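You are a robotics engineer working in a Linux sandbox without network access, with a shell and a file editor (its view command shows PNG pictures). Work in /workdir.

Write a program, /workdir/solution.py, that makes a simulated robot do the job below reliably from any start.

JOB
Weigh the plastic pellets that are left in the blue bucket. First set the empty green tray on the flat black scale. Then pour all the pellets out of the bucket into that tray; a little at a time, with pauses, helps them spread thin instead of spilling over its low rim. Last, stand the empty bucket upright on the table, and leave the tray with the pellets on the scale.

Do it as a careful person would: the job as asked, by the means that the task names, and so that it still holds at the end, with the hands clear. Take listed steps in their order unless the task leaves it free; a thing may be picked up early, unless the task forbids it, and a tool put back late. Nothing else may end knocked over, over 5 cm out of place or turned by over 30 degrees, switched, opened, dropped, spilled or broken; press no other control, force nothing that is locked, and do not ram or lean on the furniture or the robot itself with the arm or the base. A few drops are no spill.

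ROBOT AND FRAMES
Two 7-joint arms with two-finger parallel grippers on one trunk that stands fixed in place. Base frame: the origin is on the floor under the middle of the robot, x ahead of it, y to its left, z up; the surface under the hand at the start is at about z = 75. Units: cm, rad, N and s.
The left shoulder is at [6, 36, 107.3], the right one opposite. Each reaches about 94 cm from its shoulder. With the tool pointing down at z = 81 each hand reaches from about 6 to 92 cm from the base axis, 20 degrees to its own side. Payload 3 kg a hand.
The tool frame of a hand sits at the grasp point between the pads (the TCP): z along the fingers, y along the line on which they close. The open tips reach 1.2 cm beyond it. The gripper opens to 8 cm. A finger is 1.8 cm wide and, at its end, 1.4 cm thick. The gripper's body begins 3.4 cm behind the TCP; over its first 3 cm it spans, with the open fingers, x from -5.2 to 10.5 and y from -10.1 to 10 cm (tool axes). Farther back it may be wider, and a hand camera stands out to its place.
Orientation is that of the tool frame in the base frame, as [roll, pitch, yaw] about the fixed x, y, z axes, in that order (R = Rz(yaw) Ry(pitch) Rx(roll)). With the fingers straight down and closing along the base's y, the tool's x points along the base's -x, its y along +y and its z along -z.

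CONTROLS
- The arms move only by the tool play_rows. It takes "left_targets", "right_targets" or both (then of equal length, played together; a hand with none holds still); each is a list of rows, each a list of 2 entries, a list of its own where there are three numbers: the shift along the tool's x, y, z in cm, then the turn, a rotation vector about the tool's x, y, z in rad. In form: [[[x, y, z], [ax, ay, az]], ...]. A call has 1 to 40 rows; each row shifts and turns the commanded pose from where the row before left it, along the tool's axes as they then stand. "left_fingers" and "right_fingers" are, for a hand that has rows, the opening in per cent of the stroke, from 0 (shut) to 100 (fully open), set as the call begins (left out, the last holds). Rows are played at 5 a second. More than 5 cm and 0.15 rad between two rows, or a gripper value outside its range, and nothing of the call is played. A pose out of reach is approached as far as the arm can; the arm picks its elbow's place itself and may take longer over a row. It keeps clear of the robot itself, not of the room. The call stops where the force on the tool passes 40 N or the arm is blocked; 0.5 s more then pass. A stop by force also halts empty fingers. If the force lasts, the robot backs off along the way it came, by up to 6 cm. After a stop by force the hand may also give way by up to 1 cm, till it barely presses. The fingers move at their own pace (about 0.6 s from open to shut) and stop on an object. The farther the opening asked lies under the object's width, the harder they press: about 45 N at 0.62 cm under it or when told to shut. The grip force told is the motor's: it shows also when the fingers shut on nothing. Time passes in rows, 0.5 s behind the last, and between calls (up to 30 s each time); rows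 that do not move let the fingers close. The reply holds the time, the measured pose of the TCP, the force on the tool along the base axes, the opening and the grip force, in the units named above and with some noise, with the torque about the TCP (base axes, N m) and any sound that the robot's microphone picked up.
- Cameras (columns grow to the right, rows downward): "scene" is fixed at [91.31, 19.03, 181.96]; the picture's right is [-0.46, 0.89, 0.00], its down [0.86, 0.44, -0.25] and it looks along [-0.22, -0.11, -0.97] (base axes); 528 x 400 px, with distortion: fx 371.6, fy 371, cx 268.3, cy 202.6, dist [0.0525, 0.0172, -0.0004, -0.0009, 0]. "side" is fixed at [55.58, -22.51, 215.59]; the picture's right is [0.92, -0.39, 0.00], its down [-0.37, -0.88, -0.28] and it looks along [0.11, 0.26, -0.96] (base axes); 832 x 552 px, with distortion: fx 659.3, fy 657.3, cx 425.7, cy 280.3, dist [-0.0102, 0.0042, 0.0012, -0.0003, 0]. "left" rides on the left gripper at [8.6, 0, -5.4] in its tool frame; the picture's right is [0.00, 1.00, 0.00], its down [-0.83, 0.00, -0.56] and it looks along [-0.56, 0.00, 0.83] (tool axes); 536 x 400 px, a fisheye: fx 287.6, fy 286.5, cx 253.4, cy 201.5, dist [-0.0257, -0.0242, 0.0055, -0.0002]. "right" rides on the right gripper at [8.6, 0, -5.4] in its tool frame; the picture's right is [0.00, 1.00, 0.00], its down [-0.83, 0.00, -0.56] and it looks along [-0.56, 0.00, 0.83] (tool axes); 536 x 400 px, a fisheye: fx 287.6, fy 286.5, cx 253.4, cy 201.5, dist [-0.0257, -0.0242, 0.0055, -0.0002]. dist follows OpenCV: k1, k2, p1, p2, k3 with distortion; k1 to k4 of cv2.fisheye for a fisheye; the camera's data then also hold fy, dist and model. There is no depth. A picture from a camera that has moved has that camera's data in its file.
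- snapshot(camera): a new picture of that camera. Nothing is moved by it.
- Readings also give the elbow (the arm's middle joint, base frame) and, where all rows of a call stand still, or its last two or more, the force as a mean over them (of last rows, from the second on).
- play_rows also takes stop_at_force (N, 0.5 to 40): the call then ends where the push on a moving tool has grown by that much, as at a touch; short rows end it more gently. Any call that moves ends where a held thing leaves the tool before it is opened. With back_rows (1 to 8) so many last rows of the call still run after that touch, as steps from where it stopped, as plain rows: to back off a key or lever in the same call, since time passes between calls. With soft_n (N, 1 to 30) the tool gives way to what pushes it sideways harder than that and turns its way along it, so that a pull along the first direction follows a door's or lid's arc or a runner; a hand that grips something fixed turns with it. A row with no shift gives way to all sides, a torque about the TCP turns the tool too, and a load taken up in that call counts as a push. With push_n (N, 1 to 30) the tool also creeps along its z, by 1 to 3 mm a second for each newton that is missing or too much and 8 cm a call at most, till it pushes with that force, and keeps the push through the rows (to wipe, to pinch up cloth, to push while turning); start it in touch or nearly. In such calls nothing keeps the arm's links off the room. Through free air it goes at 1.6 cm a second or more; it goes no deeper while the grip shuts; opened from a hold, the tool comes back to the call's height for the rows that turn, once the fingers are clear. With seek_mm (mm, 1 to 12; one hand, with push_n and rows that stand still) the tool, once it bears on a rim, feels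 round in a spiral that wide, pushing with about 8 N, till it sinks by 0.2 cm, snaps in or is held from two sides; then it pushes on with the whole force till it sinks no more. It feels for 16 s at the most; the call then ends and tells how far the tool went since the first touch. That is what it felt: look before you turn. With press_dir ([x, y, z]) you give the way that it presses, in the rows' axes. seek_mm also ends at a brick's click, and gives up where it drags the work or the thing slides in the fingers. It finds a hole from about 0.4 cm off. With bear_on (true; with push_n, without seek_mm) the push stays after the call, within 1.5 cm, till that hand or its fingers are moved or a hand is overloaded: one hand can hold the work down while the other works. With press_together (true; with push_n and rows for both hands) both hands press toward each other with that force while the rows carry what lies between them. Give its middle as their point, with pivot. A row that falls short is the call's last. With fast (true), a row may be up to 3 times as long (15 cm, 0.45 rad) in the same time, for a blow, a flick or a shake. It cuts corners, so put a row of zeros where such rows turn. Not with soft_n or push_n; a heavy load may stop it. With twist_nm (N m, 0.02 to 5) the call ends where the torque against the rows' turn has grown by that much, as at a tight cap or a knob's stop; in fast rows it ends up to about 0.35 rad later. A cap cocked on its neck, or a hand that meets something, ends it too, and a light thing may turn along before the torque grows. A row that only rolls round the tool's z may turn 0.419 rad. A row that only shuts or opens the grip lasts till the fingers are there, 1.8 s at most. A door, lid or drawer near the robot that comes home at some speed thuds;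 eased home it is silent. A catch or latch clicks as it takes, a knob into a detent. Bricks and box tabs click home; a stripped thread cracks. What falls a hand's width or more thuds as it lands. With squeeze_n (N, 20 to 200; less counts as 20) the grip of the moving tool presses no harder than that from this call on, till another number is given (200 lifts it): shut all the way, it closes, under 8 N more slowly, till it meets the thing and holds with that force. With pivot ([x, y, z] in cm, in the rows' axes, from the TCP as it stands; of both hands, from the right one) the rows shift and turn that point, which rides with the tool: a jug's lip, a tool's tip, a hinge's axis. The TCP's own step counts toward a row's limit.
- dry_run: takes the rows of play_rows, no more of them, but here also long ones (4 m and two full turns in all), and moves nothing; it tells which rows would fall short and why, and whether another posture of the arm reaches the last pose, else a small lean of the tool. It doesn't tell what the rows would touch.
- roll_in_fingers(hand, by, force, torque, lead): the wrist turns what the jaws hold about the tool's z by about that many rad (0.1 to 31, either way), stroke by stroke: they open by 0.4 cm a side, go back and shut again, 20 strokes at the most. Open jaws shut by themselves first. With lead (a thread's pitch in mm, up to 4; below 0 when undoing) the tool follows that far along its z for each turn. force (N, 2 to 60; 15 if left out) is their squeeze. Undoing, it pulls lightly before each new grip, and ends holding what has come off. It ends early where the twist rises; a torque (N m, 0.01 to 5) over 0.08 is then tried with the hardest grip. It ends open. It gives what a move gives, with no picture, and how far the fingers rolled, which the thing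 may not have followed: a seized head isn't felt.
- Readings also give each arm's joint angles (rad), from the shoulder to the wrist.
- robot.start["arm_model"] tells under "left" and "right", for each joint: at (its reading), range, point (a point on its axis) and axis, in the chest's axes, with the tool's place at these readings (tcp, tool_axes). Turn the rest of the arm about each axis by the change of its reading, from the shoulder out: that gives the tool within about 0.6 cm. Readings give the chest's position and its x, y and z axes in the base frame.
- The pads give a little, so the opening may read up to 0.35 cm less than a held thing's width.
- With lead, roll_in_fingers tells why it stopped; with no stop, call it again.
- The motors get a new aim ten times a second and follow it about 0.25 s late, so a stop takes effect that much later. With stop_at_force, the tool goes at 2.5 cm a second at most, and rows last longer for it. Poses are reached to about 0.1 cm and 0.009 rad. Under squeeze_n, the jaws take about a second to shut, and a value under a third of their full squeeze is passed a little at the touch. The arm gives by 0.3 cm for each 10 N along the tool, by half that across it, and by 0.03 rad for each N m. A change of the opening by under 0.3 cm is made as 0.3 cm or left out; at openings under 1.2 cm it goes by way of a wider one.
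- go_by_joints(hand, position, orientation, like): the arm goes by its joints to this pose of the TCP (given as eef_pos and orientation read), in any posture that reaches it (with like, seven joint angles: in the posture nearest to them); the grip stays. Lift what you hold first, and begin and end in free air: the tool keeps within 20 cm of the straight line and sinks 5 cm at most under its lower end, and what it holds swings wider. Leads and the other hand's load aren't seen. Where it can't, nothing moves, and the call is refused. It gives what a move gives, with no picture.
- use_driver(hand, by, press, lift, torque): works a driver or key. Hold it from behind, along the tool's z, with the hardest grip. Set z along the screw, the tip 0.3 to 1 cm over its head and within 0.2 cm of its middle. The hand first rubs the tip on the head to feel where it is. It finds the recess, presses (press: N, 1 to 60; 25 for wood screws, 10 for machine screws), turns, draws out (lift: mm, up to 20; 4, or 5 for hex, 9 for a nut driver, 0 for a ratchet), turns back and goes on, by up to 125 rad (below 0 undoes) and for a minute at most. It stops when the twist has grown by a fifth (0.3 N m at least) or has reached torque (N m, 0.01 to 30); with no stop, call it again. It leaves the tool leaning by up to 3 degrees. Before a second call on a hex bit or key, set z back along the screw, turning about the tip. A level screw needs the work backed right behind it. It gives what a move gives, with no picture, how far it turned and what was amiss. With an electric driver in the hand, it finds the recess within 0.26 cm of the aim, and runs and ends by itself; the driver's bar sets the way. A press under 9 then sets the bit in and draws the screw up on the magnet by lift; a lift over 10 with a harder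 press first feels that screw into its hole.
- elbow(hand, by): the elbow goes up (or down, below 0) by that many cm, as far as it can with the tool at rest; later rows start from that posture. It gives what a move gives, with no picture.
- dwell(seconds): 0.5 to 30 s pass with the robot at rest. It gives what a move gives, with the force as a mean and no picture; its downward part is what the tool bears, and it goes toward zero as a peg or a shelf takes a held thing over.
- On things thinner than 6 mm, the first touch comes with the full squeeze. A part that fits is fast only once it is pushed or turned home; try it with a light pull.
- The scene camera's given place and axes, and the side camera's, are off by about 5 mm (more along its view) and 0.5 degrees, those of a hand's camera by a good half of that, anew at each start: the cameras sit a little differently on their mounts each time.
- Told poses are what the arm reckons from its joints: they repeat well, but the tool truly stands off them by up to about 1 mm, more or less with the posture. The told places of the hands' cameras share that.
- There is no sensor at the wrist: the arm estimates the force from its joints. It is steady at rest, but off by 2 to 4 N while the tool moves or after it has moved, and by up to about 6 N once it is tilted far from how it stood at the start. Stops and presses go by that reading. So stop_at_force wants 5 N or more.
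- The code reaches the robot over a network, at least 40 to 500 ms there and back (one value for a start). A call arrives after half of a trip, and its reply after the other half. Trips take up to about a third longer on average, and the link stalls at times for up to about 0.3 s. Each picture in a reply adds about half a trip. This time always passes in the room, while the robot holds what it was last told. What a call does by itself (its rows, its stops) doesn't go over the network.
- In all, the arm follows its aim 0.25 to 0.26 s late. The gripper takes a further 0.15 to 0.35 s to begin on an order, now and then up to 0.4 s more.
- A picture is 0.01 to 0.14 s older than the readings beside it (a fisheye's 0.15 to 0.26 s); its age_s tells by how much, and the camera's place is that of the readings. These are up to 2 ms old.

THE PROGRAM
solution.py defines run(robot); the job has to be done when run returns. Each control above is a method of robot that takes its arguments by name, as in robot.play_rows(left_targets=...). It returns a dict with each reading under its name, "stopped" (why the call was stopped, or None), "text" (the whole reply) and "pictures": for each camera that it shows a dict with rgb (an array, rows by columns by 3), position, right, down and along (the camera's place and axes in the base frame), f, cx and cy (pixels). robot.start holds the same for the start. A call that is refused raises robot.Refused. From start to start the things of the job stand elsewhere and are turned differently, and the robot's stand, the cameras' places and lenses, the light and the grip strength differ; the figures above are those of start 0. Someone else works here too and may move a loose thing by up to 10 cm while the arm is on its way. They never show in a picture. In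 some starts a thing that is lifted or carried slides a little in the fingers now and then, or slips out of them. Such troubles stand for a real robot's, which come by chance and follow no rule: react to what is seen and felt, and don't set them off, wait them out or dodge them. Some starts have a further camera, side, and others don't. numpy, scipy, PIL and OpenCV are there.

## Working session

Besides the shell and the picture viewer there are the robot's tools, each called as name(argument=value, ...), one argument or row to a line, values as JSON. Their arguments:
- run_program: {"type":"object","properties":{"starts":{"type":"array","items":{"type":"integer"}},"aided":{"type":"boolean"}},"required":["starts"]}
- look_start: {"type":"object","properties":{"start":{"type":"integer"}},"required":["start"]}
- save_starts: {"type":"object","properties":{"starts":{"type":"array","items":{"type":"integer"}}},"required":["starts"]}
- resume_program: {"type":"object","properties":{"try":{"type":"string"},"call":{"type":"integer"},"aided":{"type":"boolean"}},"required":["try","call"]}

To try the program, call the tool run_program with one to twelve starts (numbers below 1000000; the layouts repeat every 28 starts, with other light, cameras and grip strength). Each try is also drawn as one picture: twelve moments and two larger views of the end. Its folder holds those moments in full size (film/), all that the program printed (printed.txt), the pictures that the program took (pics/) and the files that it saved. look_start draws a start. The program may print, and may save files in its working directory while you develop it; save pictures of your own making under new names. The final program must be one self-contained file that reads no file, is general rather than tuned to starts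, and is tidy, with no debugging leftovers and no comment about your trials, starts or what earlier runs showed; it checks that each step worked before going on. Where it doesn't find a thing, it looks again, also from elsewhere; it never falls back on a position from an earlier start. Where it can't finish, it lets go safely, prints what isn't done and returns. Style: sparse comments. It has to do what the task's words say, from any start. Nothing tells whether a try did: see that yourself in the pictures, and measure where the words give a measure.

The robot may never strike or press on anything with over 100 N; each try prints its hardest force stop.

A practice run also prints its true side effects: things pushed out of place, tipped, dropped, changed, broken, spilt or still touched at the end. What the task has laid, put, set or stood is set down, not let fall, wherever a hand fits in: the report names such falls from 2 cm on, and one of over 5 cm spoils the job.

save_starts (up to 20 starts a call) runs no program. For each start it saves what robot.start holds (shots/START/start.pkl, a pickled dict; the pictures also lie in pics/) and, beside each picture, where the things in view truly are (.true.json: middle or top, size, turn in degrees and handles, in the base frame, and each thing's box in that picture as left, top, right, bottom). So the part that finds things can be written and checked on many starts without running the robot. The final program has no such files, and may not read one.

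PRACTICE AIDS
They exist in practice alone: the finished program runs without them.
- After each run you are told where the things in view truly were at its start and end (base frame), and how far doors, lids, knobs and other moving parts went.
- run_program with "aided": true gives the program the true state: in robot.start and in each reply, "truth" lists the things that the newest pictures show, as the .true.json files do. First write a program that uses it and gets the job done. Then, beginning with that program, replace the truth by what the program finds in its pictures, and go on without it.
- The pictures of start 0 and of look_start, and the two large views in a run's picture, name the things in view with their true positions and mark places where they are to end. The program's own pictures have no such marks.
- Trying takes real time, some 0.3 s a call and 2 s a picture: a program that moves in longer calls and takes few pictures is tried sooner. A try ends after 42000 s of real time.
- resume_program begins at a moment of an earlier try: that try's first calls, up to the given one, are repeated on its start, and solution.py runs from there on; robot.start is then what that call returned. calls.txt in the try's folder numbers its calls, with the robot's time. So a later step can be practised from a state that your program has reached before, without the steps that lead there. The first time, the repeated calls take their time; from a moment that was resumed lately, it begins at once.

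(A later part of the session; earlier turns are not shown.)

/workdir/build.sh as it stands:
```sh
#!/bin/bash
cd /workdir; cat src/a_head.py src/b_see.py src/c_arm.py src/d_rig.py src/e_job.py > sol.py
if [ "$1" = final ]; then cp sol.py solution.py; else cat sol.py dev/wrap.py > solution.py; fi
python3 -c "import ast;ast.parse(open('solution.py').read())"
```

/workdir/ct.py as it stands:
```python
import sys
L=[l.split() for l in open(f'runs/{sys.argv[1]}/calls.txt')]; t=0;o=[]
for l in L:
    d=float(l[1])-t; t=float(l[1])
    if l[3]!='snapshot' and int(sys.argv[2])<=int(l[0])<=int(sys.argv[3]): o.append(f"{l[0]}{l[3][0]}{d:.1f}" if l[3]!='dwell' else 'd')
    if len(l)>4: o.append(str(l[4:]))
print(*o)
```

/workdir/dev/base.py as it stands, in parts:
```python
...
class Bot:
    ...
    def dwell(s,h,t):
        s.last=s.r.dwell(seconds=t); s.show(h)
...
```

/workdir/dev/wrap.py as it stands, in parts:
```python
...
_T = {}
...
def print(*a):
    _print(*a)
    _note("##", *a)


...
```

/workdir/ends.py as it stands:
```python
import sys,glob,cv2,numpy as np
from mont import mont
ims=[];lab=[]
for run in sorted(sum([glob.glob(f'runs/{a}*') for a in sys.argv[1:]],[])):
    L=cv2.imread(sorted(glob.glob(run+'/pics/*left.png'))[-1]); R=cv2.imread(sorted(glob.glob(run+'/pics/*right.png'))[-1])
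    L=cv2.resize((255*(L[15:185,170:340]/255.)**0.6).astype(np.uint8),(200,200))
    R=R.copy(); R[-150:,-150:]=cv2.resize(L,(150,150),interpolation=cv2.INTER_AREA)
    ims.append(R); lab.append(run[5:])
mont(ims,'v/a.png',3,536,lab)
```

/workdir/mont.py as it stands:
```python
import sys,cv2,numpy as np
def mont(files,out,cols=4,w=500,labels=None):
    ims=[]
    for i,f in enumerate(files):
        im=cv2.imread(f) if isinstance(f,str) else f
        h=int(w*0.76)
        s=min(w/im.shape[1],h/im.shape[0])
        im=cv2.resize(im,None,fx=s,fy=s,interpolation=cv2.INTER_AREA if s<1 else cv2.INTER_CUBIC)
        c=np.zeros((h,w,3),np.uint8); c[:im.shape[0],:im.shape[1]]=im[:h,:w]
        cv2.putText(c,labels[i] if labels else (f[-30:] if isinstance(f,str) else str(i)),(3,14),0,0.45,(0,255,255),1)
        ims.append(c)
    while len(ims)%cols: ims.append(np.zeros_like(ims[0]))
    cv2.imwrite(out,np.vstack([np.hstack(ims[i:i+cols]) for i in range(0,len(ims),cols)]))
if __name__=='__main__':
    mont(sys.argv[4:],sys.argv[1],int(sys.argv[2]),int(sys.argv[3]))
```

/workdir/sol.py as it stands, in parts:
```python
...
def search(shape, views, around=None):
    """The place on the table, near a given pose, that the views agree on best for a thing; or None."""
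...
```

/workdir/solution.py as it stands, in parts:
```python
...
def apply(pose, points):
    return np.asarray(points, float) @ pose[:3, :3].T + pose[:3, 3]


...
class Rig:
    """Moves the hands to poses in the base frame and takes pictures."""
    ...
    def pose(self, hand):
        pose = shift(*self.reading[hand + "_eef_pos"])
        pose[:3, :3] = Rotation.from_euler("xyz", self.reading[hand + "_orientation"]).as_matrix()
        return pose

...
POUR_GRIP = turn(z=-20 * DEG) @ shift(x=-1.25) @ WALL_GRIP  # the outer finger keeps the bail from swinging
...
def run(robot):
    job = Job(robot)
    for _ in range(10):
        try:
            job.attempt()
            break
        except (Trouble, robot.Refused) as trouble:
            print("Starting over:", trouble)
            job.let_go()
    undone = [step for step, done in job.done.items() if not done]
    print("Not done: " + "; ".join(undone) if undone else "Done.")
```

```bash
cd /workdir && cat dev/wrap.py; ls dev; ls runs/055_start4037; cat runs/055_start4037/printed.txt; python3 ct.py 055_start4037 40 135; python3 ends.py 055
```

```text
# ---- development wrapper
import pickle as _pickle
import time as _time
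_run = run
_T = {}
_NAMES = {"tray": ("finished parts tray", 0, 2.0), "scale": ("pellet scale", -90, 0.9), "bucket": ("bucket", 0, 13.22)}
_print = print


def _note(*a):
    with open("notes.txt", "a") as f:
        _print(*a, file=f)


def print(*a):
    _print(*a)
    _note("##", *a)


class _Proxy:
    def __init__(self, robot):
        self._r, self.start, self.Refused, self.n, self.t = robot, robot.start, robot.Refused, 0, 0
        self._see(robot.start)
        if len(robot.start.get("pictures") or {}) < 3:
            self.start = dict(robot.start, pictures={c: self.snapshot(camera=c)["pictures"][c] for c in ("left", "right", "scene")})

    def _see(self, rep):
        for t in rep.get("truth") or []:
            _T[t["name"]] = t

    def __getattr__(self, name):
        def call(**kw):
            rep = getattr(self._r, name)(**kw)
            self.n += 1
            self.t = rep.get("time", self.t)
            self._see(rep)
            with open("log.txt", "a") as f:
                h = "left" if "left_targets" in kw else "right" if "right_targets" in kw else None
                _print(self.n, name, {k: (len(v) if k.endswith("targets") else v) for k, v in kw.items()}, self.t,
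                       *([rep[h + k] for k in ("_eef_pos", "_wrist_force", "_torque", "_gripper_width", "_grip_force", "_joint angles")] if h else []), file=f)
            if name not in ("snapshot", "dry_run"):
                for l in rep["text"].split("\n"):
                    if not l.startswith(("time", "left_", "right_", "chest", "left joints allow", "right joints allow", "stops so far")):
                        (_note if "as was asked" in l else print)(f"  !![{self.n}] {l[:110]}")
            return rep
        return call


def _cmp(shape, pose):
    name, dy, h = _NAMES[shape.name]
    c = apply(pose, [0, 0, h])
    s = f"{shape.name} {np.round(c, 1)} yaw {yaw_of(pose) / DEG:.0f} tilt {np.arccos(np.clip(pose[2, 2], -1, 1)) / DEG:.1f}"
    if name in _T:
        t = _T[name]
        k = 2 if shape is TRAY else 1
        s += f" ERR {np.round(c - t['centre'], 1)} {wrap(k * (yaw_of(pose) - (t['yaw'] + dy) * DEG)) / k / DEG:.0f} tilt {t['tilt']}"
    return s


def run(robot):
    P = _Proxy(robot)
    G = globals()

    def hook(owner, name, show):
        old = owner[name] if isinstance(owner, dict) else getattr(owner, name)

        def new(*a, **k):
            t0 = _time.process_time()
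            before = (a[0].grip, dict(a[0].poses)) if owner is Job else None
            try:
                r = old(*a, **k)
            finally:
                if name in ("see_grip", "confirm", "still_there", "bucket_empty", "tray_in_place"):
                    j = a[0]
                    with open("rec.pkl", "ab") as f:
                        _pickle.dump(dict(n=P.n, name=name, args=[getattr(x, "name", x) for x in a[1:]], grip=before[0], truth=dict(_T),
                                          poses={s.name: p for s, p in before[1].items()}, after={s.name: p for s, p in j.poses.items()},
                                          hands={h: j.rig.pose(h) for h in j.rig.arms}, width={h: j.rig.width(h) for h in j.rig.arms},
                                          views={c: v.raw for c, v in j.rig.views.items()}), f)
            dt = _time.process_time() - t0
            s = show(r, *a, **k)
            if s:
                _note(f"[{P.n} {P.t:.0f}s] {name}: {s}" + (f" cpu {dt:.0f}" if dt > 2.5 else ""))
            return r
        owner.__setitem__(name, new) if isinstance(owner, dict) else setattr(owner, name, new)

    def raw(r, v, p, g=1):
        v.raw = dict(p, gains=g, rgb=cv2.imencode(".png", np.asarray(p["rgb"], np.uint8))[1])

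    def bail(j, hand, sh):
        t = _T.get("bucket handle")
        return f" bail {np.round(apply(inv(j.rig.pose(hand)), t['centre']), 1)}" if t and sh is BUCKET else ""

    cov = [0]
    hook(View, "__init__", raw)
    hook(G, "coverage", lambda r, *a: cov.__setitem__(0, round(r, 2)))
    hook(Job, "update", lambda r, j, sh, *a, **k: (_cmp(sh, j.poses[sh]) if r else sh.name + " unseen") + f" cov {cov[0]}")
    hook(Job, "confirm", lambda r, j, hand, sh, *a: _cmp(sh, r) + f" cov {cov[0]}")
    hook(Job, "take", lambda r, j, hand, sh, *a: _cmp(sh, j.poses[sh]) + f" w {j.rig.width(hand)} g {j.rig.reading[hand + '_grip_force']}" + bail(j, hand, sh))
    hook(Job, "see_grip", lambda r, j, hand, sh, *a: _cmp(sh, j.held(hand)) + f" cov {cov[0]} w {j.rig.width(hand)} grip {np.round(j.grip[:3, 3], 1)}" + (f" {np.round(rotvec(POUR_GRIP, j.grip) / DEG)}" if sh is BUCKET else "") + bail(j, hand, sh))
    hook(Job, "still_there", lambda r, *a: "")
    hook(G, "mismatch", lambda r, *a: f"{r:.3f}")
    hook(Job, "set_down", lambda r, j, hand, sh, *a: "")
    hook(Job, "bucket_empty", lambda r, *a: "")
    hook(Job, "tray_in_place", lambda r, *a: "")
    hook(G, "plan_tray", lambda r, *a: f"{np.round(r[1][:3, 3], 1)} {np.round(r[1][:3, 0], 2)} goal yaw {yaw_of(r[2]) / DEG:.0f}")
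    hook(G, "plan_pour", lambda r, *a: str(r and (np.round(r[0][1][:2, 3], 1), r[0][2], round(r[0][3] / DEG), r[0][4])))
    hook(G, "plan_turn", lambda r, *a: f"{np.round(r[1][:3, 3], 1)} to {np.round(r[2][:2, 3], 1)} {yaw_of(r[2]) / DEG:.0f}")
    hook(G, "pellets_in_bucket", lambda r, *a: str(r))
    hook(G, "pellets_in_tray", lambda r, *a: f"{r:.2f}")
    _run(P)
base.py
c1.py
c2.py
c3.py
c4.py
cam.py
common.py
draw.py
e1.py
e2.py
e3.py
e4.py
g1.py
g2.py
g3.py
gaps.py
h1.py
h2.py
h3.py
h4.py
h5.py
h6.py
h7.py
h8.py
h9.py
held.pkl
inj1.py
k1.py
k2.py
o1.py
o2.py
o3.py
p1.py
p2.py
p3.py
rec.py
t_grip.py
t_head.py
t_read.py
t_stat.py
t_stat2.py
t_stat3.py
wrap.py
calls.txt
film
film.png
pics
printed.txt
solution.py
Starting over: the bucket slipped out of the fingers
Starting over: the bucket has slid down to its rim
Starting over: the bucket has slid down to its rim
Starting over: the bucket has slid down to its rim
Starting over: the bucket has slid down to its rim
Starting over: the bucket has slid down to its rim
Starting over: the bucket has slid down to its rim
Starting over: the bucket was not found
Starting over: the bucket was not found
Starting over: the bucket was not found
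Not done: all pellets in the tray; empty bucket stood up
d 42p4.4 43p2.3 d 46p5.0 d 51p2.9 52p2.1 d 54p2.4 55p1.4 d 57p2.3 d 61p1.8 d 65p3.2 d 69p3.3 d 73p4.5 d 77p3.7 d 81p3.3 d 84p2.1 d d 91p4.7 92p3.9 d 95p1.7 d 98p4.9 99p2.6 d 102p4.9 d 107p2.7 108p1.8 d 110p2.3 111p2.3 d 113p2.3 d 117p4.1 d 121p4.0 d 125p2.5 d 129p3.7 d 133p2.3 134p1.9 d
```

View /workdir/v/a.png

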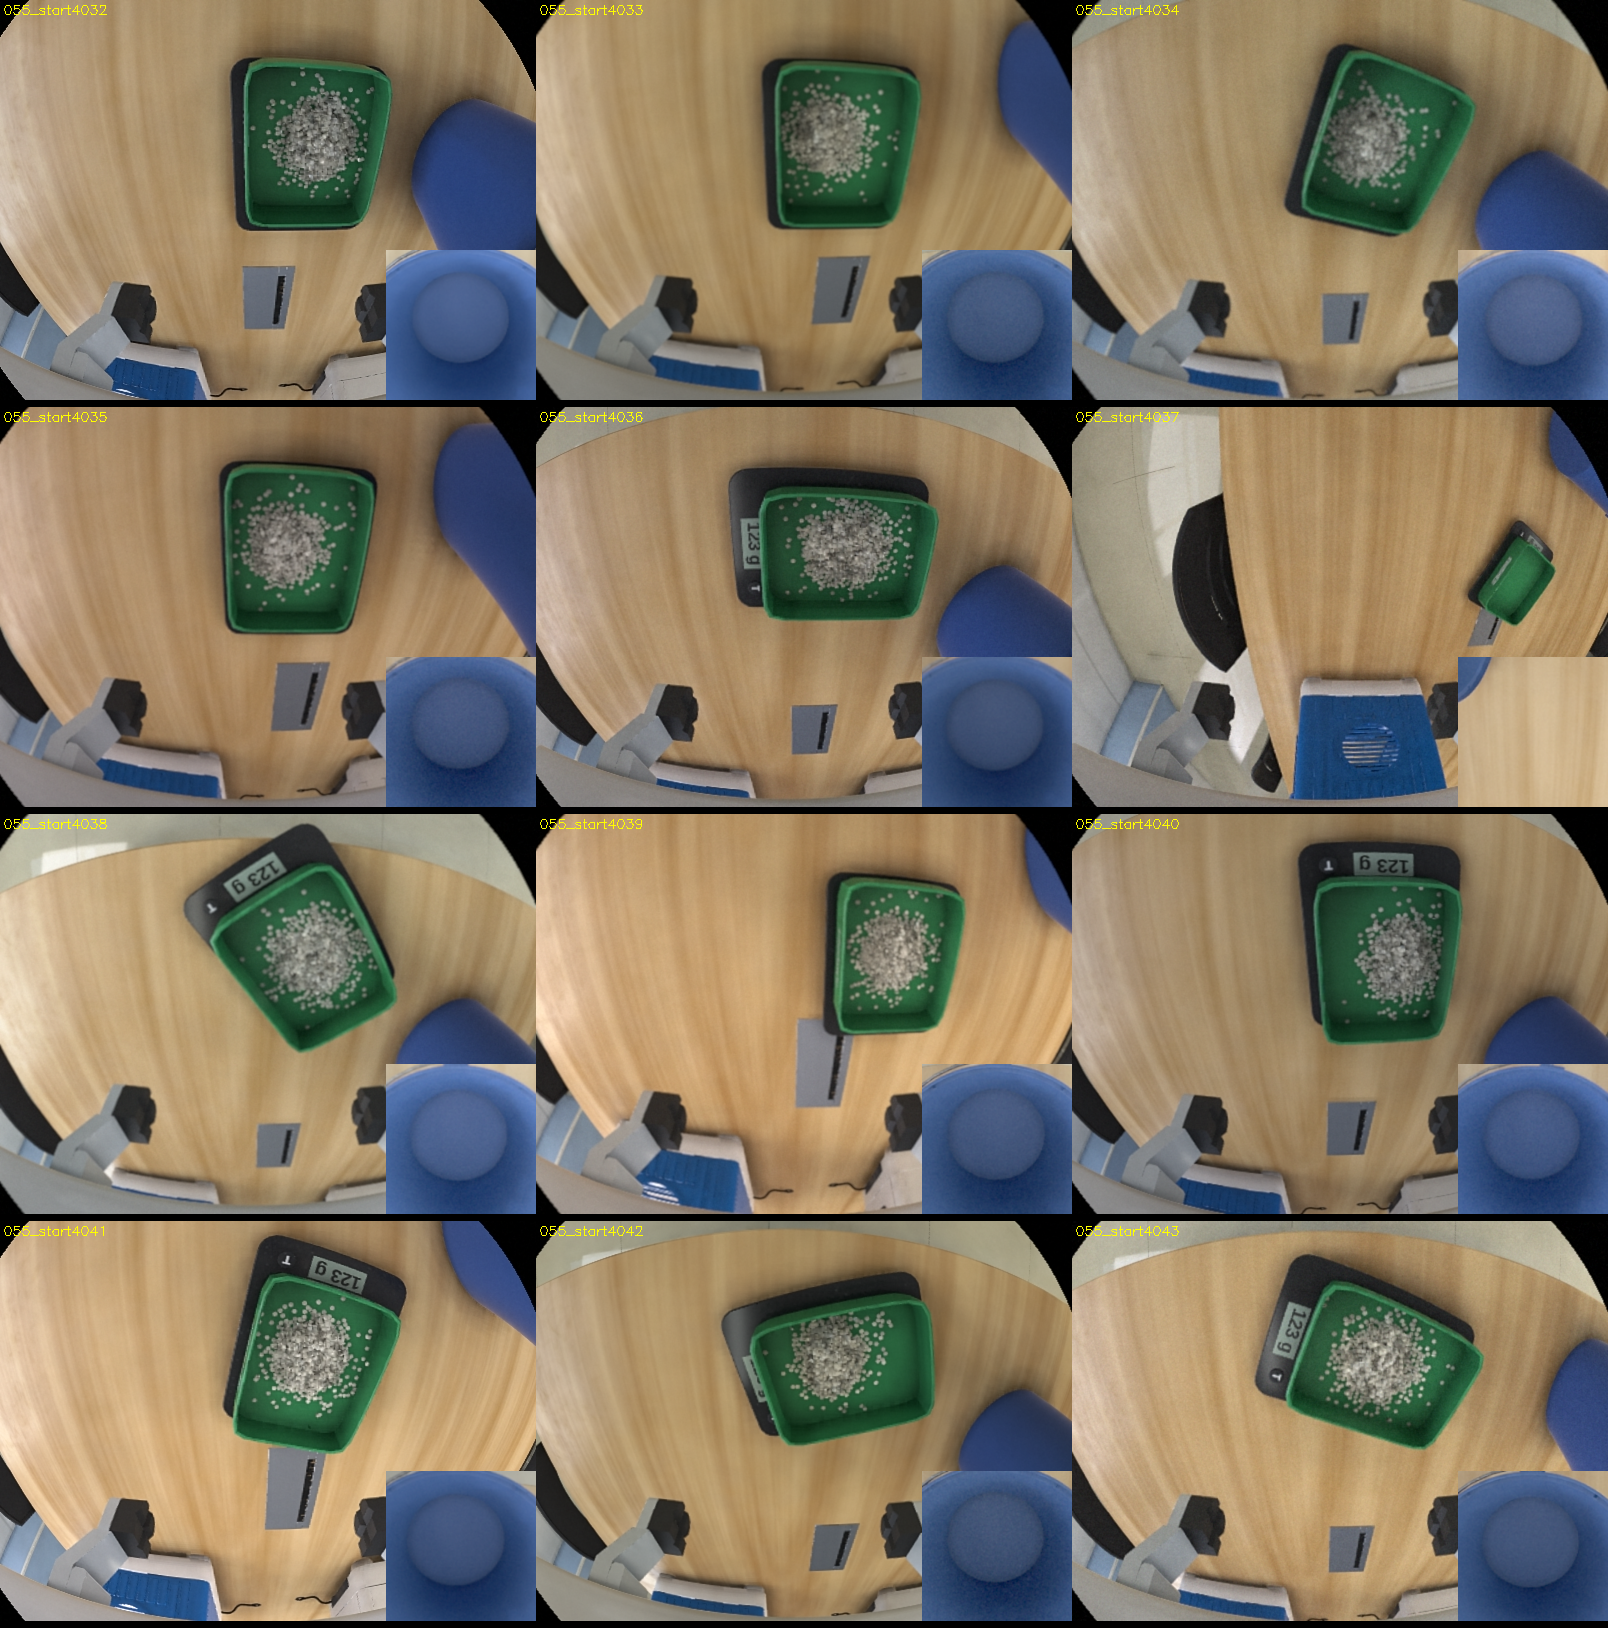

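```bash
cd /workdir && cat dev/t_read.py dev/t_head.py dev/t_grip.py; cat sm.py; ./build.sh && sed -i 's/for _ in range(10):/for _ in range(2):/' solution.py && grep -n "range(2):" solution.py
```

```text
def _run(robot):
    r = robot.dwell(seconds=0.5)
    print({k: v for k, v in robot._r.start.items() if k.startswith("left_")})
    print({k: v for k, v in r.items() if k.startswith("left_")})
    rig = Rig(robot)
    print(_T.get("bucket"), _T.get("bucket handle"))
    t = _T["bucket"]
    b = shift(*t["centre"][:2], TABLE) @ turn(z=t["yaw"] * DEG)
    g = inv(b) @ rig.pose("left")
    print("grip err in tool axes", np.round((inv(POUR_GRIP) @ g)[:3, 3], 2), np.round(rotvec(POUR_GRIP, g) / DEG, 1))


def run(robot):
    import re
    rng = np.random.default_rng(2)
    start = dict(robot.start, pictures={})
    ev = []
    class R:
        def __getattr__(s, n):
            if n == "start":
                return start
            def call(**k):
                r = getattr(robot, n)(**k)
                if r.get("stopped"):
                    f = re.search(r"at (\d+) N", r["stopped"])
                    ev.append(f"[{ {0: 'C', None: 'M'}.get(k.get('left_fingers'), 'O')}{f and f[1]} w{r['left_gripper_width']}]")
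                return r
            return call
    rig = Rig(R())


def _run(robot):
    job = Job(robot)
    rig = job.rig
    job.poses[SCALE] = shift(72.8, 10.3, TABLE) @ turn(z=-2 * DEG)
    job.survey()
    job.tray_in_place()
    plan = plan_pour(rig, job.inspect(BUCKET), job.poses[TRAY], job.poses[SCALE])
    (way, stand, long_way, yaw, pull), room = plan
    old = rig.fingers
    def fingers(hand, opening):
        w = old(hand, opening)
        print(opening, w, rig.reading["left_grip_force"], rig.reading["left_wrist_force"], rig.reading["left_torque"], rig.reading["left_eef_pos"], np.round(rig.aim["left"][:3, 3], 2))
        if opening == 0:
            rig.look("left")
            print("   truth", _T.get("bucket", {}).get("centre"), _T.get("bucket", {}).get("tilt"), _T.get("bucket handle", {}).get("centre"))
        return w
    rig.fingers = fingers
    try:
        job.take("left", BUCKET, way, POUR_GRIP)
    except Trouble as e:
        print(e)
import sys,re,glob,numpy as np
for run in sorted(glob.glob(f'runs/{sys.argv[1]}*')):
    L=open(run+'/notes.txt').read().split('\n'); o=[run[5:]]
    num=lambda s:[float(x) for x in re.findall(r'-?\d+\.?\d*',s)]
    E=[num(l.split('ERR')[1]) for l in L if 'see_grip: bucket' in l and 'ERR' in l]
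    o+=['take',[re.search(r' w (\S+) g (\S+)',l).groups() for l in L if 'take: bucket' in l]]
    o+=['mm',max([num(l.split('mismatch')[1])[0] for l in L if 'mismatch' in l]+[0])]
    P=np.array([e[:13] for e in E if e[4]>90])
    if len(P): o+=['err',np.abs(P[:,:4]).max(0),'tilt',P[:,4].max(),'cov',min(e[5] for e in E),'w',P[:,6].max(),'z',P[:,9].max(),'sag',P[:,10].max(),P[:,11].min()]
    o+=['P',[l.split()[-1] for l in L if 'pellets_in' in l],[l for l in L if l.startswith('[')][-1].split(']')[0]+']']
    print(re.sub(r"[' ]+",' ',' '.join(map(str,o))))
424:            for _ in range(2):
576:        for _ in range(2):
1074:    for _ in range(2):
```

run_program(
  starts=[4037],
  aided=true,
)

```text
start 4037: the program ran to its end; ended at 295 s after 201 calls; force stops 0; side effects: none; picture: runs/056_start4037/film.png
truly, at the start (base frame, cm): finished parts tray middle [63.0, -28.0, 77.0], turned 0.0 degrees; pellet scale middle [80.8, 2.7, 75.9], turned -115.0 degrees; bucket middle [65.0, 30.0, 88.2], turned 0.0 degrees; aisle row first table top top [134.0, 2.0, 75.0], turned 0.0 degrees; bucket handle middle [65.0, 16.7, 98.8], turned to 93.0 degrees (shut 93.0, open -93.0); pellet scale tare button middle [70.7, 1.3, 76.9], slid to -0.0 (shut 0.0, open 0.2)
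truly, at the end (base frame, cm): finished parts tray middle [81.9, 2.9, 78.8], turned -24.0 degrees; pellet scale middle [80.8, 2.7, 75.9], turned -114.0 degrees; bucket middle [64.1, 30.3, 88.2], turned 0.0 degrees; aisle row first table top top [134.0, 2.0, 75.0], turned 0.0 degrees; bucket handle middle [64.1, 17.0, 98.8], turned to 93.0 degrees (shut 93.0, open -93.0); pellet scale tare button middle [70.7, 1.3, 76.9], slid to -0.0 (shut 0.0, open 0.2)
truly, parts that move: bucket handle turns from 93 (shut) to -93 (open) degrees: 93 at the start, 84.9 to 93 on the way, 93 at the end; pellet scale tare button slides from 0 (shut) to 2 (open) mm: -0 at the start, -0 to -0 on the way, -0 at the end
Done.
```

```bash
cd /workdir; grep -E "take: bucket|see_grip: bucket|##|plan_pour" runs/056_start4037/notes.txt | cut -c1-190
```

```text
[40 64s] plan_pour: (array([65. , 30.2]), False, 7, 0)
[55 92s] take: bucket [65.3 30.2 88.2] yaw 1 tilt 0.0 ERR [ 0.4 -0.1  0. ] -0 tilt 0 w 0.39 g 21.9 bail [-5.4  0.5 -1.6]
[59 96s] see_grip: bucket [64.9 30.1 90.4] yaw 1 tilt 2.2 ERR [0.5 1.  0.6] -0 tilt 7 cov 0.88 w 0.59 grip [ -5.6 -11.7  24.1] [-1. -2. -0.] bail [-5.4  0.6 -1.1]
[63 100s] see_grip: bucket [64.7 30.4 90.7] yaw 0 tilt 1.4 ERR [0.4 1.3 0.2] 0 tilt 7 cov 0.88 w 0.59 grip [ -5.7 -11.7  24.7] [-0. -3. -0.] bail [-5.4  0.6 -1. ]
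[67 106s] see_grip: bucket [ 66.9  25.6 101.4] yaw 1 tilt 6.7 ERR [0.8 1.6 0.5] -0 tilt 15 cov 0.83 w 0.62 grip [ -5.7 -11.6  24.5] [ 0. -2. -1.] bail [-5.4  0.6 -0.9]
[71 112s] see_grip: bucket [ 71.4  13.  102.8] yaw 3 tilt 28.4 ERR [ 0.5 -0.4 -0.6] -1 tilt 29 cov 0.75 w 0.39 grip [ -5.7 -11.7  24.3] [ 0. -2. -0.] bail [-5.4  0.5 -1.5]
[75 118s] see_grip: bucket [ 77.8   0.7 101.4] yaw 6 tilt 56.4 ERR [ 0.7 -0.2 -0. ] -0 tilt 57 cov 0.75 w 0.39 grip [ -5.7 -11.6  23.9] [ 1. -1. -0.] bail [-5.4  0.6 -1.5]
[79 124s] see_grip: bucket [83.3 -7.6 98.8] yaw 7 tilt 85.1 ERR [0.6 0.1 0.4] -0 tilt 85 cov 0.83 w 0.43 grip [ -5.7 -11.5  23.6] [ 1. -2. -0.] bail [-5.4  0.6 -1.4]
[83 130s] see_grip: bucket [82.6 -9.2 97.6] yaw 2 tilt 87.8 ERR [0.9 0.3 0.4] 0 tilt 88 cov 0.88 w 0.51 grip [ -5.6 -11.6  23.4] [ 4. -9. -1.] bail [-5.4  0.6 -1. ]
[87 136s] see_grip: bucket [ 83.9 -11.3  99.4] yaw 8 tilt 101.9 ERR [0.9 0.1 1.1] 1 tilt 98 cov 0.83 w 0.51 grip [ -5.6 -11.6  23.1] [ 1. -8. -1.] bail [-5.4  0.5 -1. ]
[91 142s] see_grip: bucket [ 83.8 -11.4  98.8] yaw 7 tilt 101.7 ERR [ 0.8 -0.   1.4] 0 tilt 96 cov 0.92 w 0.51 grip [ -5.5 -11.5  22.8] [-1. -7. -1.] bail [-5.5  0.6 -1. ]
[95 146s] see_grip: bucket [ 83.9 -11.   98.9] yaw 8 tilt 102.6 ERR [0.8 0.  1.6] 0 tilt 96 cov 0.83 w 0.51 grip [ -5.5 -11.6  22.7] [-2. -7. -0.] bail [-5.4  0.6 -1. ]
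[99 150s] see_grip: bucket [ 83.8 -10.3  98.8] yaw 8 tilt 102.2 ERR [0.7 0.2 1.3] -0 tilt 96 cov 0.88 w 0.51 grip [ -5.5 -11.6  22.7] [-1. -7. -0.] bail [-5.4  0.6 -1. ]
[103 156s] see_grip: bucket [83.7 -9.3 98.6] yaw 8 tilt 101.5 ERR [0.6 0.8 0.7] 0 tilt 98 cov 0.92 w 0.51 grip [ -5.4 -11.6  22.5] [ 1. -8. -0.] bail [-5.4  0.5 -1. ]
[107 162s] see_grip: bucket [83.6 -9.5 98.9] yaw 7 tilt 101.8 ERR [0.5 0.8 0.1] 0 tilt 103 cov 1.0 w 0.51 grip [ -5.4 -11.6  23.1] [  5. -10.  -1.] bail [-5.4  0.6 -1. ]
[111 169s] see_grip: bucket [83.5 -9.3 99.8] yaw 7 tilt 107.4 ERR [0.4 0.6 0.1] -1 tilt 108 cov 0.92 w 0.51 grip [ -5.4 -11.6  23.3] [  5. -10.  -1.] bail [-5.4  0.5 -1. ]
[115 173s] see_grip: bucket [ 83.5  -8.7 100. ] yaw 8 tilt 109.3 ERR [0.5 0.5 0.1] -0 tilt 110 cov 0.92 w 0.51 grip [ -5.3 -11.6  23.4] [  5. -10.  -1.] bail [-5.4  0.6 -1. ]
[119 178s] see_grip: bucket [ 83.4  -8.2 100.1] yaw 8 tilt 110.2 ERR [0.4 0.4 0.1] -0 tilt 111 cov 0.92 w 0.51 grip [ -5.3 -11.6  23.4] [  5. -10.  -1.] bail [-5.4  0.6 -1. ]
[123 183s] see_grip: bucket [ 83.3  -7.7 100.3] yaw 8 tilt 112.1 ERR [0.4 0.5 0.1] -0 tilt 113 cov 0.92 w 0.51 grip [ -5.3 -11.6  23.4] [  5. -10.  -1.] bail [-5.4  0.5 -1. ]
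[127 188s] see_grip: bucket [ 83.3  -7.2 100.5] yaw 7 tilt 113.4 ERR [0.4 0.5 0.2] -1 tilt 114 cov 0.92 w 0.51 grip [ -5.3 -11.6  23.4] [  5. -10.  -1.] bail [-5.4  0.6 -1. ]
[131 193s] see_grip: bucket [ 83.2  -6.8 100.6] yaw 8 tilt 115.1 ERR [0.3 0.4 0.1] -0 tilt 115 cov 0.92 w 0.51 grip [ -5.2 -11.6  23.4] [  4. -10.  -0.] bail [-5.4  0.6 -1. ]
[135 198s] see_grip: bucket [ 83.1  -6.3 100.8] yaw 7 tilt 116.3 ERR [0.2 0.5 0.1] -1 tilt 117 cov 0.92 w 0.51 grip [ -5.2 -11.6  23.4] [  5. -10.  -0.] bail [-5.4  0.6 -1. ]
[139 202s] see_grip: bucket [ 83.1  -5.9 100.9] yaw 7 tilt 117.1 ERR [0.2 0.3 0.1] 0 tilt 118 cov 0.92 w 0.51 grip [ -5.2 -11.6  23.6] [  5. -10.  -0.] bail [-5.4  0.6 -1. ]
[143 208s] see_grip: bucket [ 82.6  -1.7 102. ] yaw 8 tilt 126.8 ERR [0.2 0.3 0. ] -0 tilt 128 cov 0.96 w 0.51 grip [ -5.2 -11.6  23.7] [  5. -10.  -0.] bail [-5.4  0.6 -1. ]
[147 214s] see_grip: bucket [ 82.   3. 102.] yaw 8 tilt 137.0 ERR [0.3 0.3 0. ] 1 tilt 138 cov 1.0 w 0.51 grip [ -5.2 -11.6  23.7] [  5. -10.  -0.] bail [-5.4  0.6 -1. ]
[151 218s] see_grip: bucket [ 82.   3. 102.] yaw 8 tilt 137.0 ERR [0.3 0.3 0. ] 1 tilt 138 cov 1.0 w 0.51 grip [ -5.2 -11.6  23.7] [  5. -10.  -0.] bail [-5.4  0.6 -1. ]
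[155 224s] see_grip: bucket [ 82.    2.9 102. ] yaw 8 tilt 137.0 ERR [ 0.2  0.2 -0. ] 1 tilt 138 cov 1.0 w 0.51 grip [ -5.2 -11.6  23.7] [  5. -10.  -0.] bail [-5.4  0.6 -1. ]
[159 228s] see_grip: bucket [ 82.    2.9 102. ] yaw 8 tilt 136.9 ERR [ 0.2  0.2 -0. ] 1 tilt 138 cov 1.0 w 0.51 grip [ -5.2 -11.6  23.8] [  5. -10.  -0.] bail [-5.4  0.6 -1. ]
[163 234s] see_grip: bucket [ 81.9   3.  101.9] yaw 8 tilt 136.9 ERR [0.2 0.3 0. ] 1 tilt 138 cov 1.0 w 0.51 grip [ -5.2 -11.6  23.8] [  5. -10.  -0.] bail [-5.4  0.6 -1. ]
[167 238s] see_grip: bucket [ 81.9   2.9 102. ] yaw 8 tilt 136.9 ERR [0.2 0.2 0.1] 1 tilt 138 cov 1.0 w 0.51 grip [ -5.2 -11.6  23.8] [  5. -10.  -0.] bail [-5.4  0.6 -1. ]
[171 244s] see_grip: bucket [ 82.3   3.1 101.7] yaw 9 tilt 136.0 ERR [0.2 0.2 0.1] -0 tilt 137 cov 1.0 w 0.55 grip [ -5.2 -11.6  23.8] [ 7. -9. -0.] bail [-5.5  0.6 -1.2]
[175 250s] see_grip: bucket [ 84.  -11.2 100.2] yaw 8 tilt 100.9 ERR [0.3 0.3 0.3] 0 tilt 101 cov 0.83 w 0.55 grip [ -5.2 -11.6  23.6] [ 6. -8.  0.] bail [-5.4  0.6 -1.1]
[179 256s] see_grip: bucket [ 78.3  -3.8 100.3] yaw 1 tilt 68.5 ERR [0.1 0.1 0.3] -0 tilt 69 cov 0.79 w 0.39 grip [ -5.2 -11.6  23.6] [  1. -12.   0.] bail [-5.4  0.6 -0.6]
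[183 262s] see_grip: bucket [ 71.1  12.6 102.5] yaw 2 tilt 29.5 ERR [-0.  -0.2  0.3] 0 tilt 29 cov 0.71 w 0.39 grip [ -5.2 -11.6  23.6] [ -0. -12.   0.] bail [-5.4  0.6 -0.5]
[187 268s] see_grip: bucket [64.9 30.2 99.8] yaw 0 tilt 0.2 ERR [0.1 0.2 0.5] 1 tilt 3 cov 0.88 w 0.47 grip [ -5.2 -11.6  23.8] [  0. -12.   0.] bail [-5.4  0.7 -0.3]
[191 274s] see_grip: bucket [64.7 30.2 90.8] yaw -0 tilt 1.7 ERR [-0.1  0.4  0.2] 1 tilt 3 cov 0.88 w 0.47 grip [ -5.2 -11.6  24.1] [ -1. -13.  -0.] bail [-5.4  0.6 -0.2]
## Done.
```

```bash
cd /workdir && cat > dev/t_read2.py <<'EOF'


def _run(robot):
    r = robot.dwell(seconds=0.5)
    print({k[5:]: v for k, v in r.items() if k.startswith("left_") and "joint" not in k and "elbow" not in k})
    rig = Rig(robot)
    t, h = _T["bucket"], _T["bucket handle"]
    print(t["centre"], t["yaw"], t["tilt"], "in tool", np.round(apply(inv(rig.pose("left")), t["centre"]), 2), "nominal", np.round(apply(inv(POUR_GRIP), [0, 0, 13.22]), 2), "bail", np.round(apply(inv(rig.pose("left")), h["centre"]), 2))
EOF
./build.sh && cat dev/t_read2.py >> solution.py && sed -n 50,75p runs/055_start4037/calls.txt
```

```text
50 82.8 s snapshot
51 85.7 s play_rows
52 87.8 s play_rows
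53 89.2 s dwell
54 91.6 s play_rows
55 93.0 s play_rows
56 94.5 s dwell
57 96.8 s play_rows
58 98.2 s dwell
59 98.8 s snapshot
60 99.4 s snapshot
61 101.2 s play_rows
62 102.6 s dwell
63 103.0 s snapshot
64 103.7 s snapshot
65 106.9 s play_rows
66 108.3 s dwell
67 108.7 s snapshot
68 109.3 s snapshot
69 112.6 s play_rows
70 114.0 s dwell
71 114.4 s snapshot
72 115.1 s snapshot
73 119.6 s play_rows
74 121.0 s dwell
75 121.3 s snapshot
```

resume_program(
  try="055_start4037",
  call=56,
  aided=true,
)

```text
start 4037: the program ran to its end; ended at 98 s after 4 calls; force stops 0; side effects: bucket is still touched; bucket/bail is still touched; picture: runs/057_start4037/film.png
truly, at the start (base frame, cm): finished parts tray middle [63.0, -28.0, 77.0], turned 0.0 degrees; pellet scale middle [80.8, 2.7, 75.9], turned -115.0 degrees; bucket middle [65.0, 30.0, 88.2], turned 0.0 degrees; aisle row first table top top [134.0, 2.0, 75.0], turned 0.0 degrees; bucket handle middle [65.0, 16.7, 98.8], turned to 93.0 degrees (shut 93.0, open -93.0); pellet scale tare button middle [70.7, 1.3, 76.9], slid to -0.0 (shut 0.0, open 0.2)
truly, at the end (base frame, cm): finished parts tray middle [81.9, 3.0, 78.8], turned -24.0 degrees; pellet scale middle [80.8, 2.7, 75.9], turned -114.0 degrees; bucket middle [65.1, 30.2, 88.2], turned 0.0 degrees; aisle row first table top top [134.0, 2.0, 75.0], turned 0.0 degrees; bucket handle middle [65.1, 17.0, 100.1], turned to 87.3 degrees (shut 93.0, open -93.0); pellet scale tare button middle [70.7, 1.3, 76.9], slid to -0.0 (shut 0.0, open 0.2)
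truly, parts that move: bucket handle turns from 93 (shut) to -93 (open) degrees: 93 at the start, 87.3 to 93 on the way, 87.3 at the end; pellet scale tare button slides from 0 (shut) to 2 (open) mm: -0 at the start, -0 to -0 on the way, -0 at the end
{'eef_pos': [59.89, 18.44, 98.45], 'orientation': [3.023, 0.002, 2.8], 'wrist_force': [-2.8, 1.2, 1.5], 'mean force': [-2.78, 1.19, 1.36], 'torque': [-0.11, -0.2, 0.0], 'gripper_width': 0.39, 'grip_force': 22.1}
[65.1, 30.2, 88.2] 0.0 0 in tool [-0.95 11.52 11.7 ] nominal [-1.25 11.5  11.77] bail [-5.39  0.58 -1.58]
```

resume_program(
  try="055_start4037",
  call=62,
  aided=true,
)

```text
start 4037: the program ran to its end; ended at 106 s after 4 calls; force stops 0; side effects: bucket is still touched; bucket/bail is still touched; picture: runs/058_start4037/film.png
truly, at the start (base frame, cm): finished parts tray middle [63.0, -28.0, 77.0], turned 0.0 degrees; pellet scale middle [80.8, 2.7, 75.9], turned -115.0 degrees; bucket middle [65.0, 30.0, 88.2], turned 0.0 degrees; aisle row first table top top [134.0, 2.0, 75.0], turned 0.0 degrees; bucket handle middle [65.0, 16.7, 98.8], turned to 93.0 degrees (shut 93.0, open -93.0); pellet scale tare button middle [70.7, 1.3, 76.9], slid to -0.0 (shut 0.0, open 0.2)
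truly, at the end (base frame, cm): finished parts tray middle [81.9, 3.0, 78.8], turned -24.0 degrees; pellet scale middle [80.8, 2.7, 75.9], turned -114.0 degrees; bucket middle [64.7, 29.0, 90.5], turned 0.0 degrees; aisle row first table top top [134.0, 2.0, 75.0], turned 0.0 degrees; bucket handle middle [64.6, 17.1, 103.3], turned to 89.7 degrees (shut 93.0, open -93.0); pellet scale tare button middle [70.7, 1.3, 76.9], slid to -0.0 (shut 0.0, open 0.2)
truly, parts that move: bucket handle turns from 93 (shut) to -93 (open) degrees: 93 at the start, 87.3 to 93 on the way, 89.7 at the end; pellet scale tare button slides from 0 (shut) to 2 (open) mm: -0 at the start, -0 to -0 on the way, -0 at the end
{'eef_pos': [59.39, 18.48, 102.04], 'orientation': [2.991, 0.042, 2.788], 'wrist_force': [-1.0, 1.8, -3.4], 'mean force': [-0.98, 1.75, -3.33], 'torque': [-0.51, 0.18, -0.08], 'gripper_width': 0.62, 'grip_force': 22.0}
[64.7, 29.0, 90.5] 0.0 7 in tool [-0.85  9.84 13.2 ] nominal [-1.25 11.5  11.77] bail [-5.41  0.66 -0.96]
```

resume_program(
  try="055_start4037",
  call=66,
  aided=true,
)

```text
start 4037: the program ran to its end; ended at 112 s after 4 calls; force stops 0; side effects: bucket is still touched; bucket/bail is still touched; picture: runs/059_start4037/film.png
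truly, at the start (base frame, cm): finished parts tray middle [63.0, -28.0, 77.0], turned 0.0 degrees; pellet scale middle [80.8, 2.7, 75.9], turned -115.0 degrees; bucket middle [65.0, 30.0, 88.2], turned 0.0 degrees; aisle row first table top top [134.0, 2.0, 75.0], turned 0.0 degrees; bucket handle middle [65.0, 16.7, 98.8], turned to 93.0 degrees (shut 93.0, open -93.0); pellet scale tare button middle [70.7, 1.3, 76.9], slid to -0.0 (shut 0.0, open 0.2)
truly, at the end (base frame, cm): finished parts tray middle [81.9, 3.0, 78.8], turned -24.0 degrees; pellet scale middle [80.8, 2.7, 75.9], turned -114.0 degrees; bucket middle [65.8, 23.8, 100.6], turned 0.0 degrees; aisle row first table top top [134.0, 2.0, 75.0], turned 0.0 degrees; bucket handle middle [66.3, 14.1, 115.0], turned to 90.1 degrees (shut 93.0, open -93.0); pellet scale tare button middle [70.7, 1.3, 76.9], slid to -0.0 (shut 0.0, open 0.2)
truly, parts that move: bucket handle turns from 93 (shut) to -93 (open) degrees: 93 at the start, 89.6 to 93 on the way, 90.1 at the end; pellet scale tare button slides from 0 (shut) to 2 (open) mm: -0 at the start, -0 to -0 on the way, -0 at the end
{'eef_pos': [60.98, 15.21, 113.81], 'orientation': [3.136, 0.087, 2.812], 'wrist_force': [-1.3, 0.5, -3.8], 'mean force': [-1.42, 0.55, -3.57], 'torque': [-0.33, 0.04, -0.08], 'gripper_width': 0.66, 'grip_force': 22.0}
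[65.8, 23.7, 100.6] 0.0 16 in tool [-0.66  9.52 13.37] nominal [-1.25 11.5  11.77] bail [-5.48  0.68 -0.71]
```

resume_program(
  try="055_start4037",
  call=70,
  aided=true,
)

```text
start 4037: the program ran to its end; ended at 118 s after 4 calls; force stops 0; side effects: bucket is still touched; bucket/bail is still touched; picture: runs/060_start4037/film.png
truly, at the start (base frame, cm): finished parts tray middle [63.0, -28.0, 77.0], turned 0.0 degrees; pellet scale middle [80.8, 2.7, 75.9], turned -115.0 degrees; bucket middle [65.0, 30.0, 88.2], turned 0.0 degrees; aisle row first table top top [134.0, 2.0, 75.0], turned 0.0 degrees; bucket handle middle [65.0, 16.7, 98.8], turned to 93.0 degrees (shut 93.0, open -93.0); pellet scale tare button middle [70.7, 1.3, 76.9], slid to -0.0 (shut 0.0, open 0.2)
truly, at the end (base frame, cm): finished parts tray middle [81.9, 3.0, 78.8], turned -24.0 degrees; pellet scale middle [80.8, 2.7, 75.9], turned -114.0 degrees; bucket middle [66.6, 11.1, 98.7], turned -4.0 degrees; aisle row first table top top [134.0, 2.0, 75.0], turned 0.0 degrees; bucket handle middle [71.5, 7.5, 117.2], turned to 75.1 degrees (shut 93.0, open -93.0); pellet scale tare button middle [70.7, 1.3, 76.9], slid to -0.0 (shut 0.0, open 0.2)
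truly, parts that move: bucket handle turns from 93 (shut) to -93 (open) degrees: 93 at the start, 74.9 to 93 on the way, 75.1 at the end; pellet scale tare button slides from 0 (shut) to 2 (open) mm: -0 at the start, -0 to -0 on the way, -0 at the end
{'eef_pos': [65.87, 7.68, 118.04], 'orientation': [-2.786, 0.192, 2.894], 'wrist_force': [-2.2, 0.6, -4.1], 'mean force': [-2.08, 0.62, -3.98], 'torque': [-0.06, -0.05, 0.05], 'gripper_width': 0.55, 'grip_force': 22.1}
[66.6, 11.1, 98.7] -4.0 35 in tool [ 3.82  9.91 16.54] nominal [-1.25 11.5  11.77] bail [-5.24  1.79  1.33]
```

```bash
cd /workdir && cat > dev/w1.py <<'EOF'
import glob,re
rows=[]
for f in sorted(glob.glob('runs/*/notes.txt')):
    L=open(f).read().split('\n'); cur=None
    for l in L:
        m=re.search(r'take: bucket.* w (\S+) g (\S+)',l)
        if m:
            cur=[f[5:-10],float(m[2]),[]]; rows.append(cur)
        m=re.search(r'see_grip: bucket.*?tilt (\S+).* w (\S+) grip \[\s*(\S+)\s+(\S+)\s+(\S+?)\s*\]',l)
        if m and cur: cur[2].append((float(m[1]),float(m[2]),float(m[5])))
        if l.startswith('## Start') and cur: cur.append(l[17:]); cur=None
import numpy as np
g=np.array([r[1] for r in rows]); print(len(g),np.percentile(g,[0,5,10,25,50,75,100]))
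for r in sorted(rows,key=lambda r:r[1]):
    w=[x[1] for x in r[2]]
    if r[0]>'020' and w and (r[1]<25 or max(w)>0.64 or len(r)>3):
        print(r[0],r[1],w[:6],'max',max(w),'last',r[2][-1],*r[3:])
EOF
python3 dev/w1.py
```

```text
117 [ 3.9  19.56 21.9  25.3  30.2  39.   45.5 ]
037_start1022 3.9 [0.42, 0.42, 0.4, 0.4, 0.4, 0.4] max 0.44 last (1.3, 0.4, 24.7)
037_start1021 4.8 [0.39, 0.4] max 0.4 last (1.0, 0.4, 23.2)
037_start1023 5.3 [0.38, 0.38, 0.77, 0.74, 0.74] max 0.77 last (0.0, 0.74, 23.9)  the bucket has slid down to its rim
037_start1023 7.2 [0.38, 0.38, 0.38, 0.38, 0.38, 0.38] max 0.41 last (1.5, 0.38, 23.2)
037_start1027 12.9 [0.42, 0.42, 0.42, 0.38, 0.38, 0.38] max 0.42 last (2.5, 0.42, 23.2)
037_start1021 14.2 [0.39, 0.4, 0.39, 0.39, 0.39, 0.39] max 0.4 last (1.0, 0.39, 23.8)
023_start526 20.9 [0.6, 0.62, 0.66, 0.52, 0.39, 0.42] max 0.82 last (1.6, 0.59, 25.0)
051_start2023 21.5 [0.57, 0.68] max 0.68 last (6.3, 0.68, 23.6)  the bucket has slid down to its rim
023_start526 21.9 [0.62, 0.87] max 0.87 last (6.9, 0.87, 23.6)  the bucket has slid down to its rim
023_start66 21.9 [0.57, 0.6, 0.65, 0.39, 0.39, 0.41] max 0.65 last (0.5, 0.52, 25.1)
056_start4037 21.9 [0.59, 0.59, 0.62, 0.39, 0.39, 0.43] max 0.62 last (1.7, 0.47, 24.1)
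051_start2023 22.3 [0.57, 0.59, 0.62, 0.41, 0.38, 0.41] max 0.84 last (0.7, 0.51, 24.0)
023_start545 22.7 [0.42, 0.42, 0.44, 0.4, 0.4, 0.4] max 0.53 last (0.4, 0.4, 23.6)
023_start545 23.5 [0.4, 0.44] max 0.44 last (0.2, 0.44, 23.2)
037_start1020 23.8 [0.49, 0.52, 0.55, 0.39, 0.39, 0.41] max 0.57 last (1.9, 0.41, 23.1)
044_start1030 23.8 [0.4, 0.41, 0.41, 0.4, 0.4, 0.4] max 0.52 last (1.2, 0.4, 23.2)
037_start1025 24.2 [0.47, 0.49, 0.51, 0.43, 0.42, 0.41] max 0.58 last (2.3, 0.43, 23.3)
044_start1030 24.2 [0.4, 0.41] max 0.41 last (0.9, 0.41, 23.4)
037_start1025 24.9 [0.6, 0.72] max 0.72 last (8.3, 0.72, 23.6)  the bucket has slid down to its rim
023_start535 25.3 [0.53, 0.56, 0.56, 0.49, 0.46, 0.49] max 0.73 last (0.3, 0.46, 23.0)
037_start1025 25.4 [0.52, 0.52, 0.82, 0.9, 0.9] max 0.9 last (1.8, 0.9, 25.3)  the bucket has slid down to its rim
051_start2033 27.3 [0.49, 0.49, 0.49, 0.48, 0.48, 0.48] max 0.49 last (2.2, 0.49, 23.7)  the tray has been moved
051_start2038 27.3 [0.57, 0.71] max 0.71 last (10.5, 0.71, 23.8)  the bucket has slid down to its rim
051_start2033 27.9 [0.56, 0.7] max 0.7 last (8.6, 0.7, 24.1)  the bucket has slid down to its rim
051_start2040 28.0 [0.49, 0.49] max 0.49 last (0.3, 0.49, 25.3)  the bucket has slid down to its rim
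051_start2033 28.2 [0.49, 0.49, 0.51, 0.47, 0.47, 0.47] max 0.51 last (1.8, 0.49, 23.7)  the tray has been moved
051_start2021 40.7 [0.41, 0.41, 0.42, 0.42, 0.42] max 0.42 last (1.3, 0.42, 24.1)  the tray has been moved
051_start2021 41.2 [0.43, 0.43, 0.73, 0.73] max 0.73 last (3.7, 0.73, 25.9)  the tray has been moved
051_start2021 41.2 [0.4, 0.4, 0.39, 0.73, 0.73, 0.75] max 0.75 last (1.5, 0.75, 25.3)  the bucket has slid down to its rim
051_start2021 41.3 [0.42, 0.42, 0.41, 0.41] max 0.42 last (1.2, 0.41, 24.0)  the tray has been moved
```

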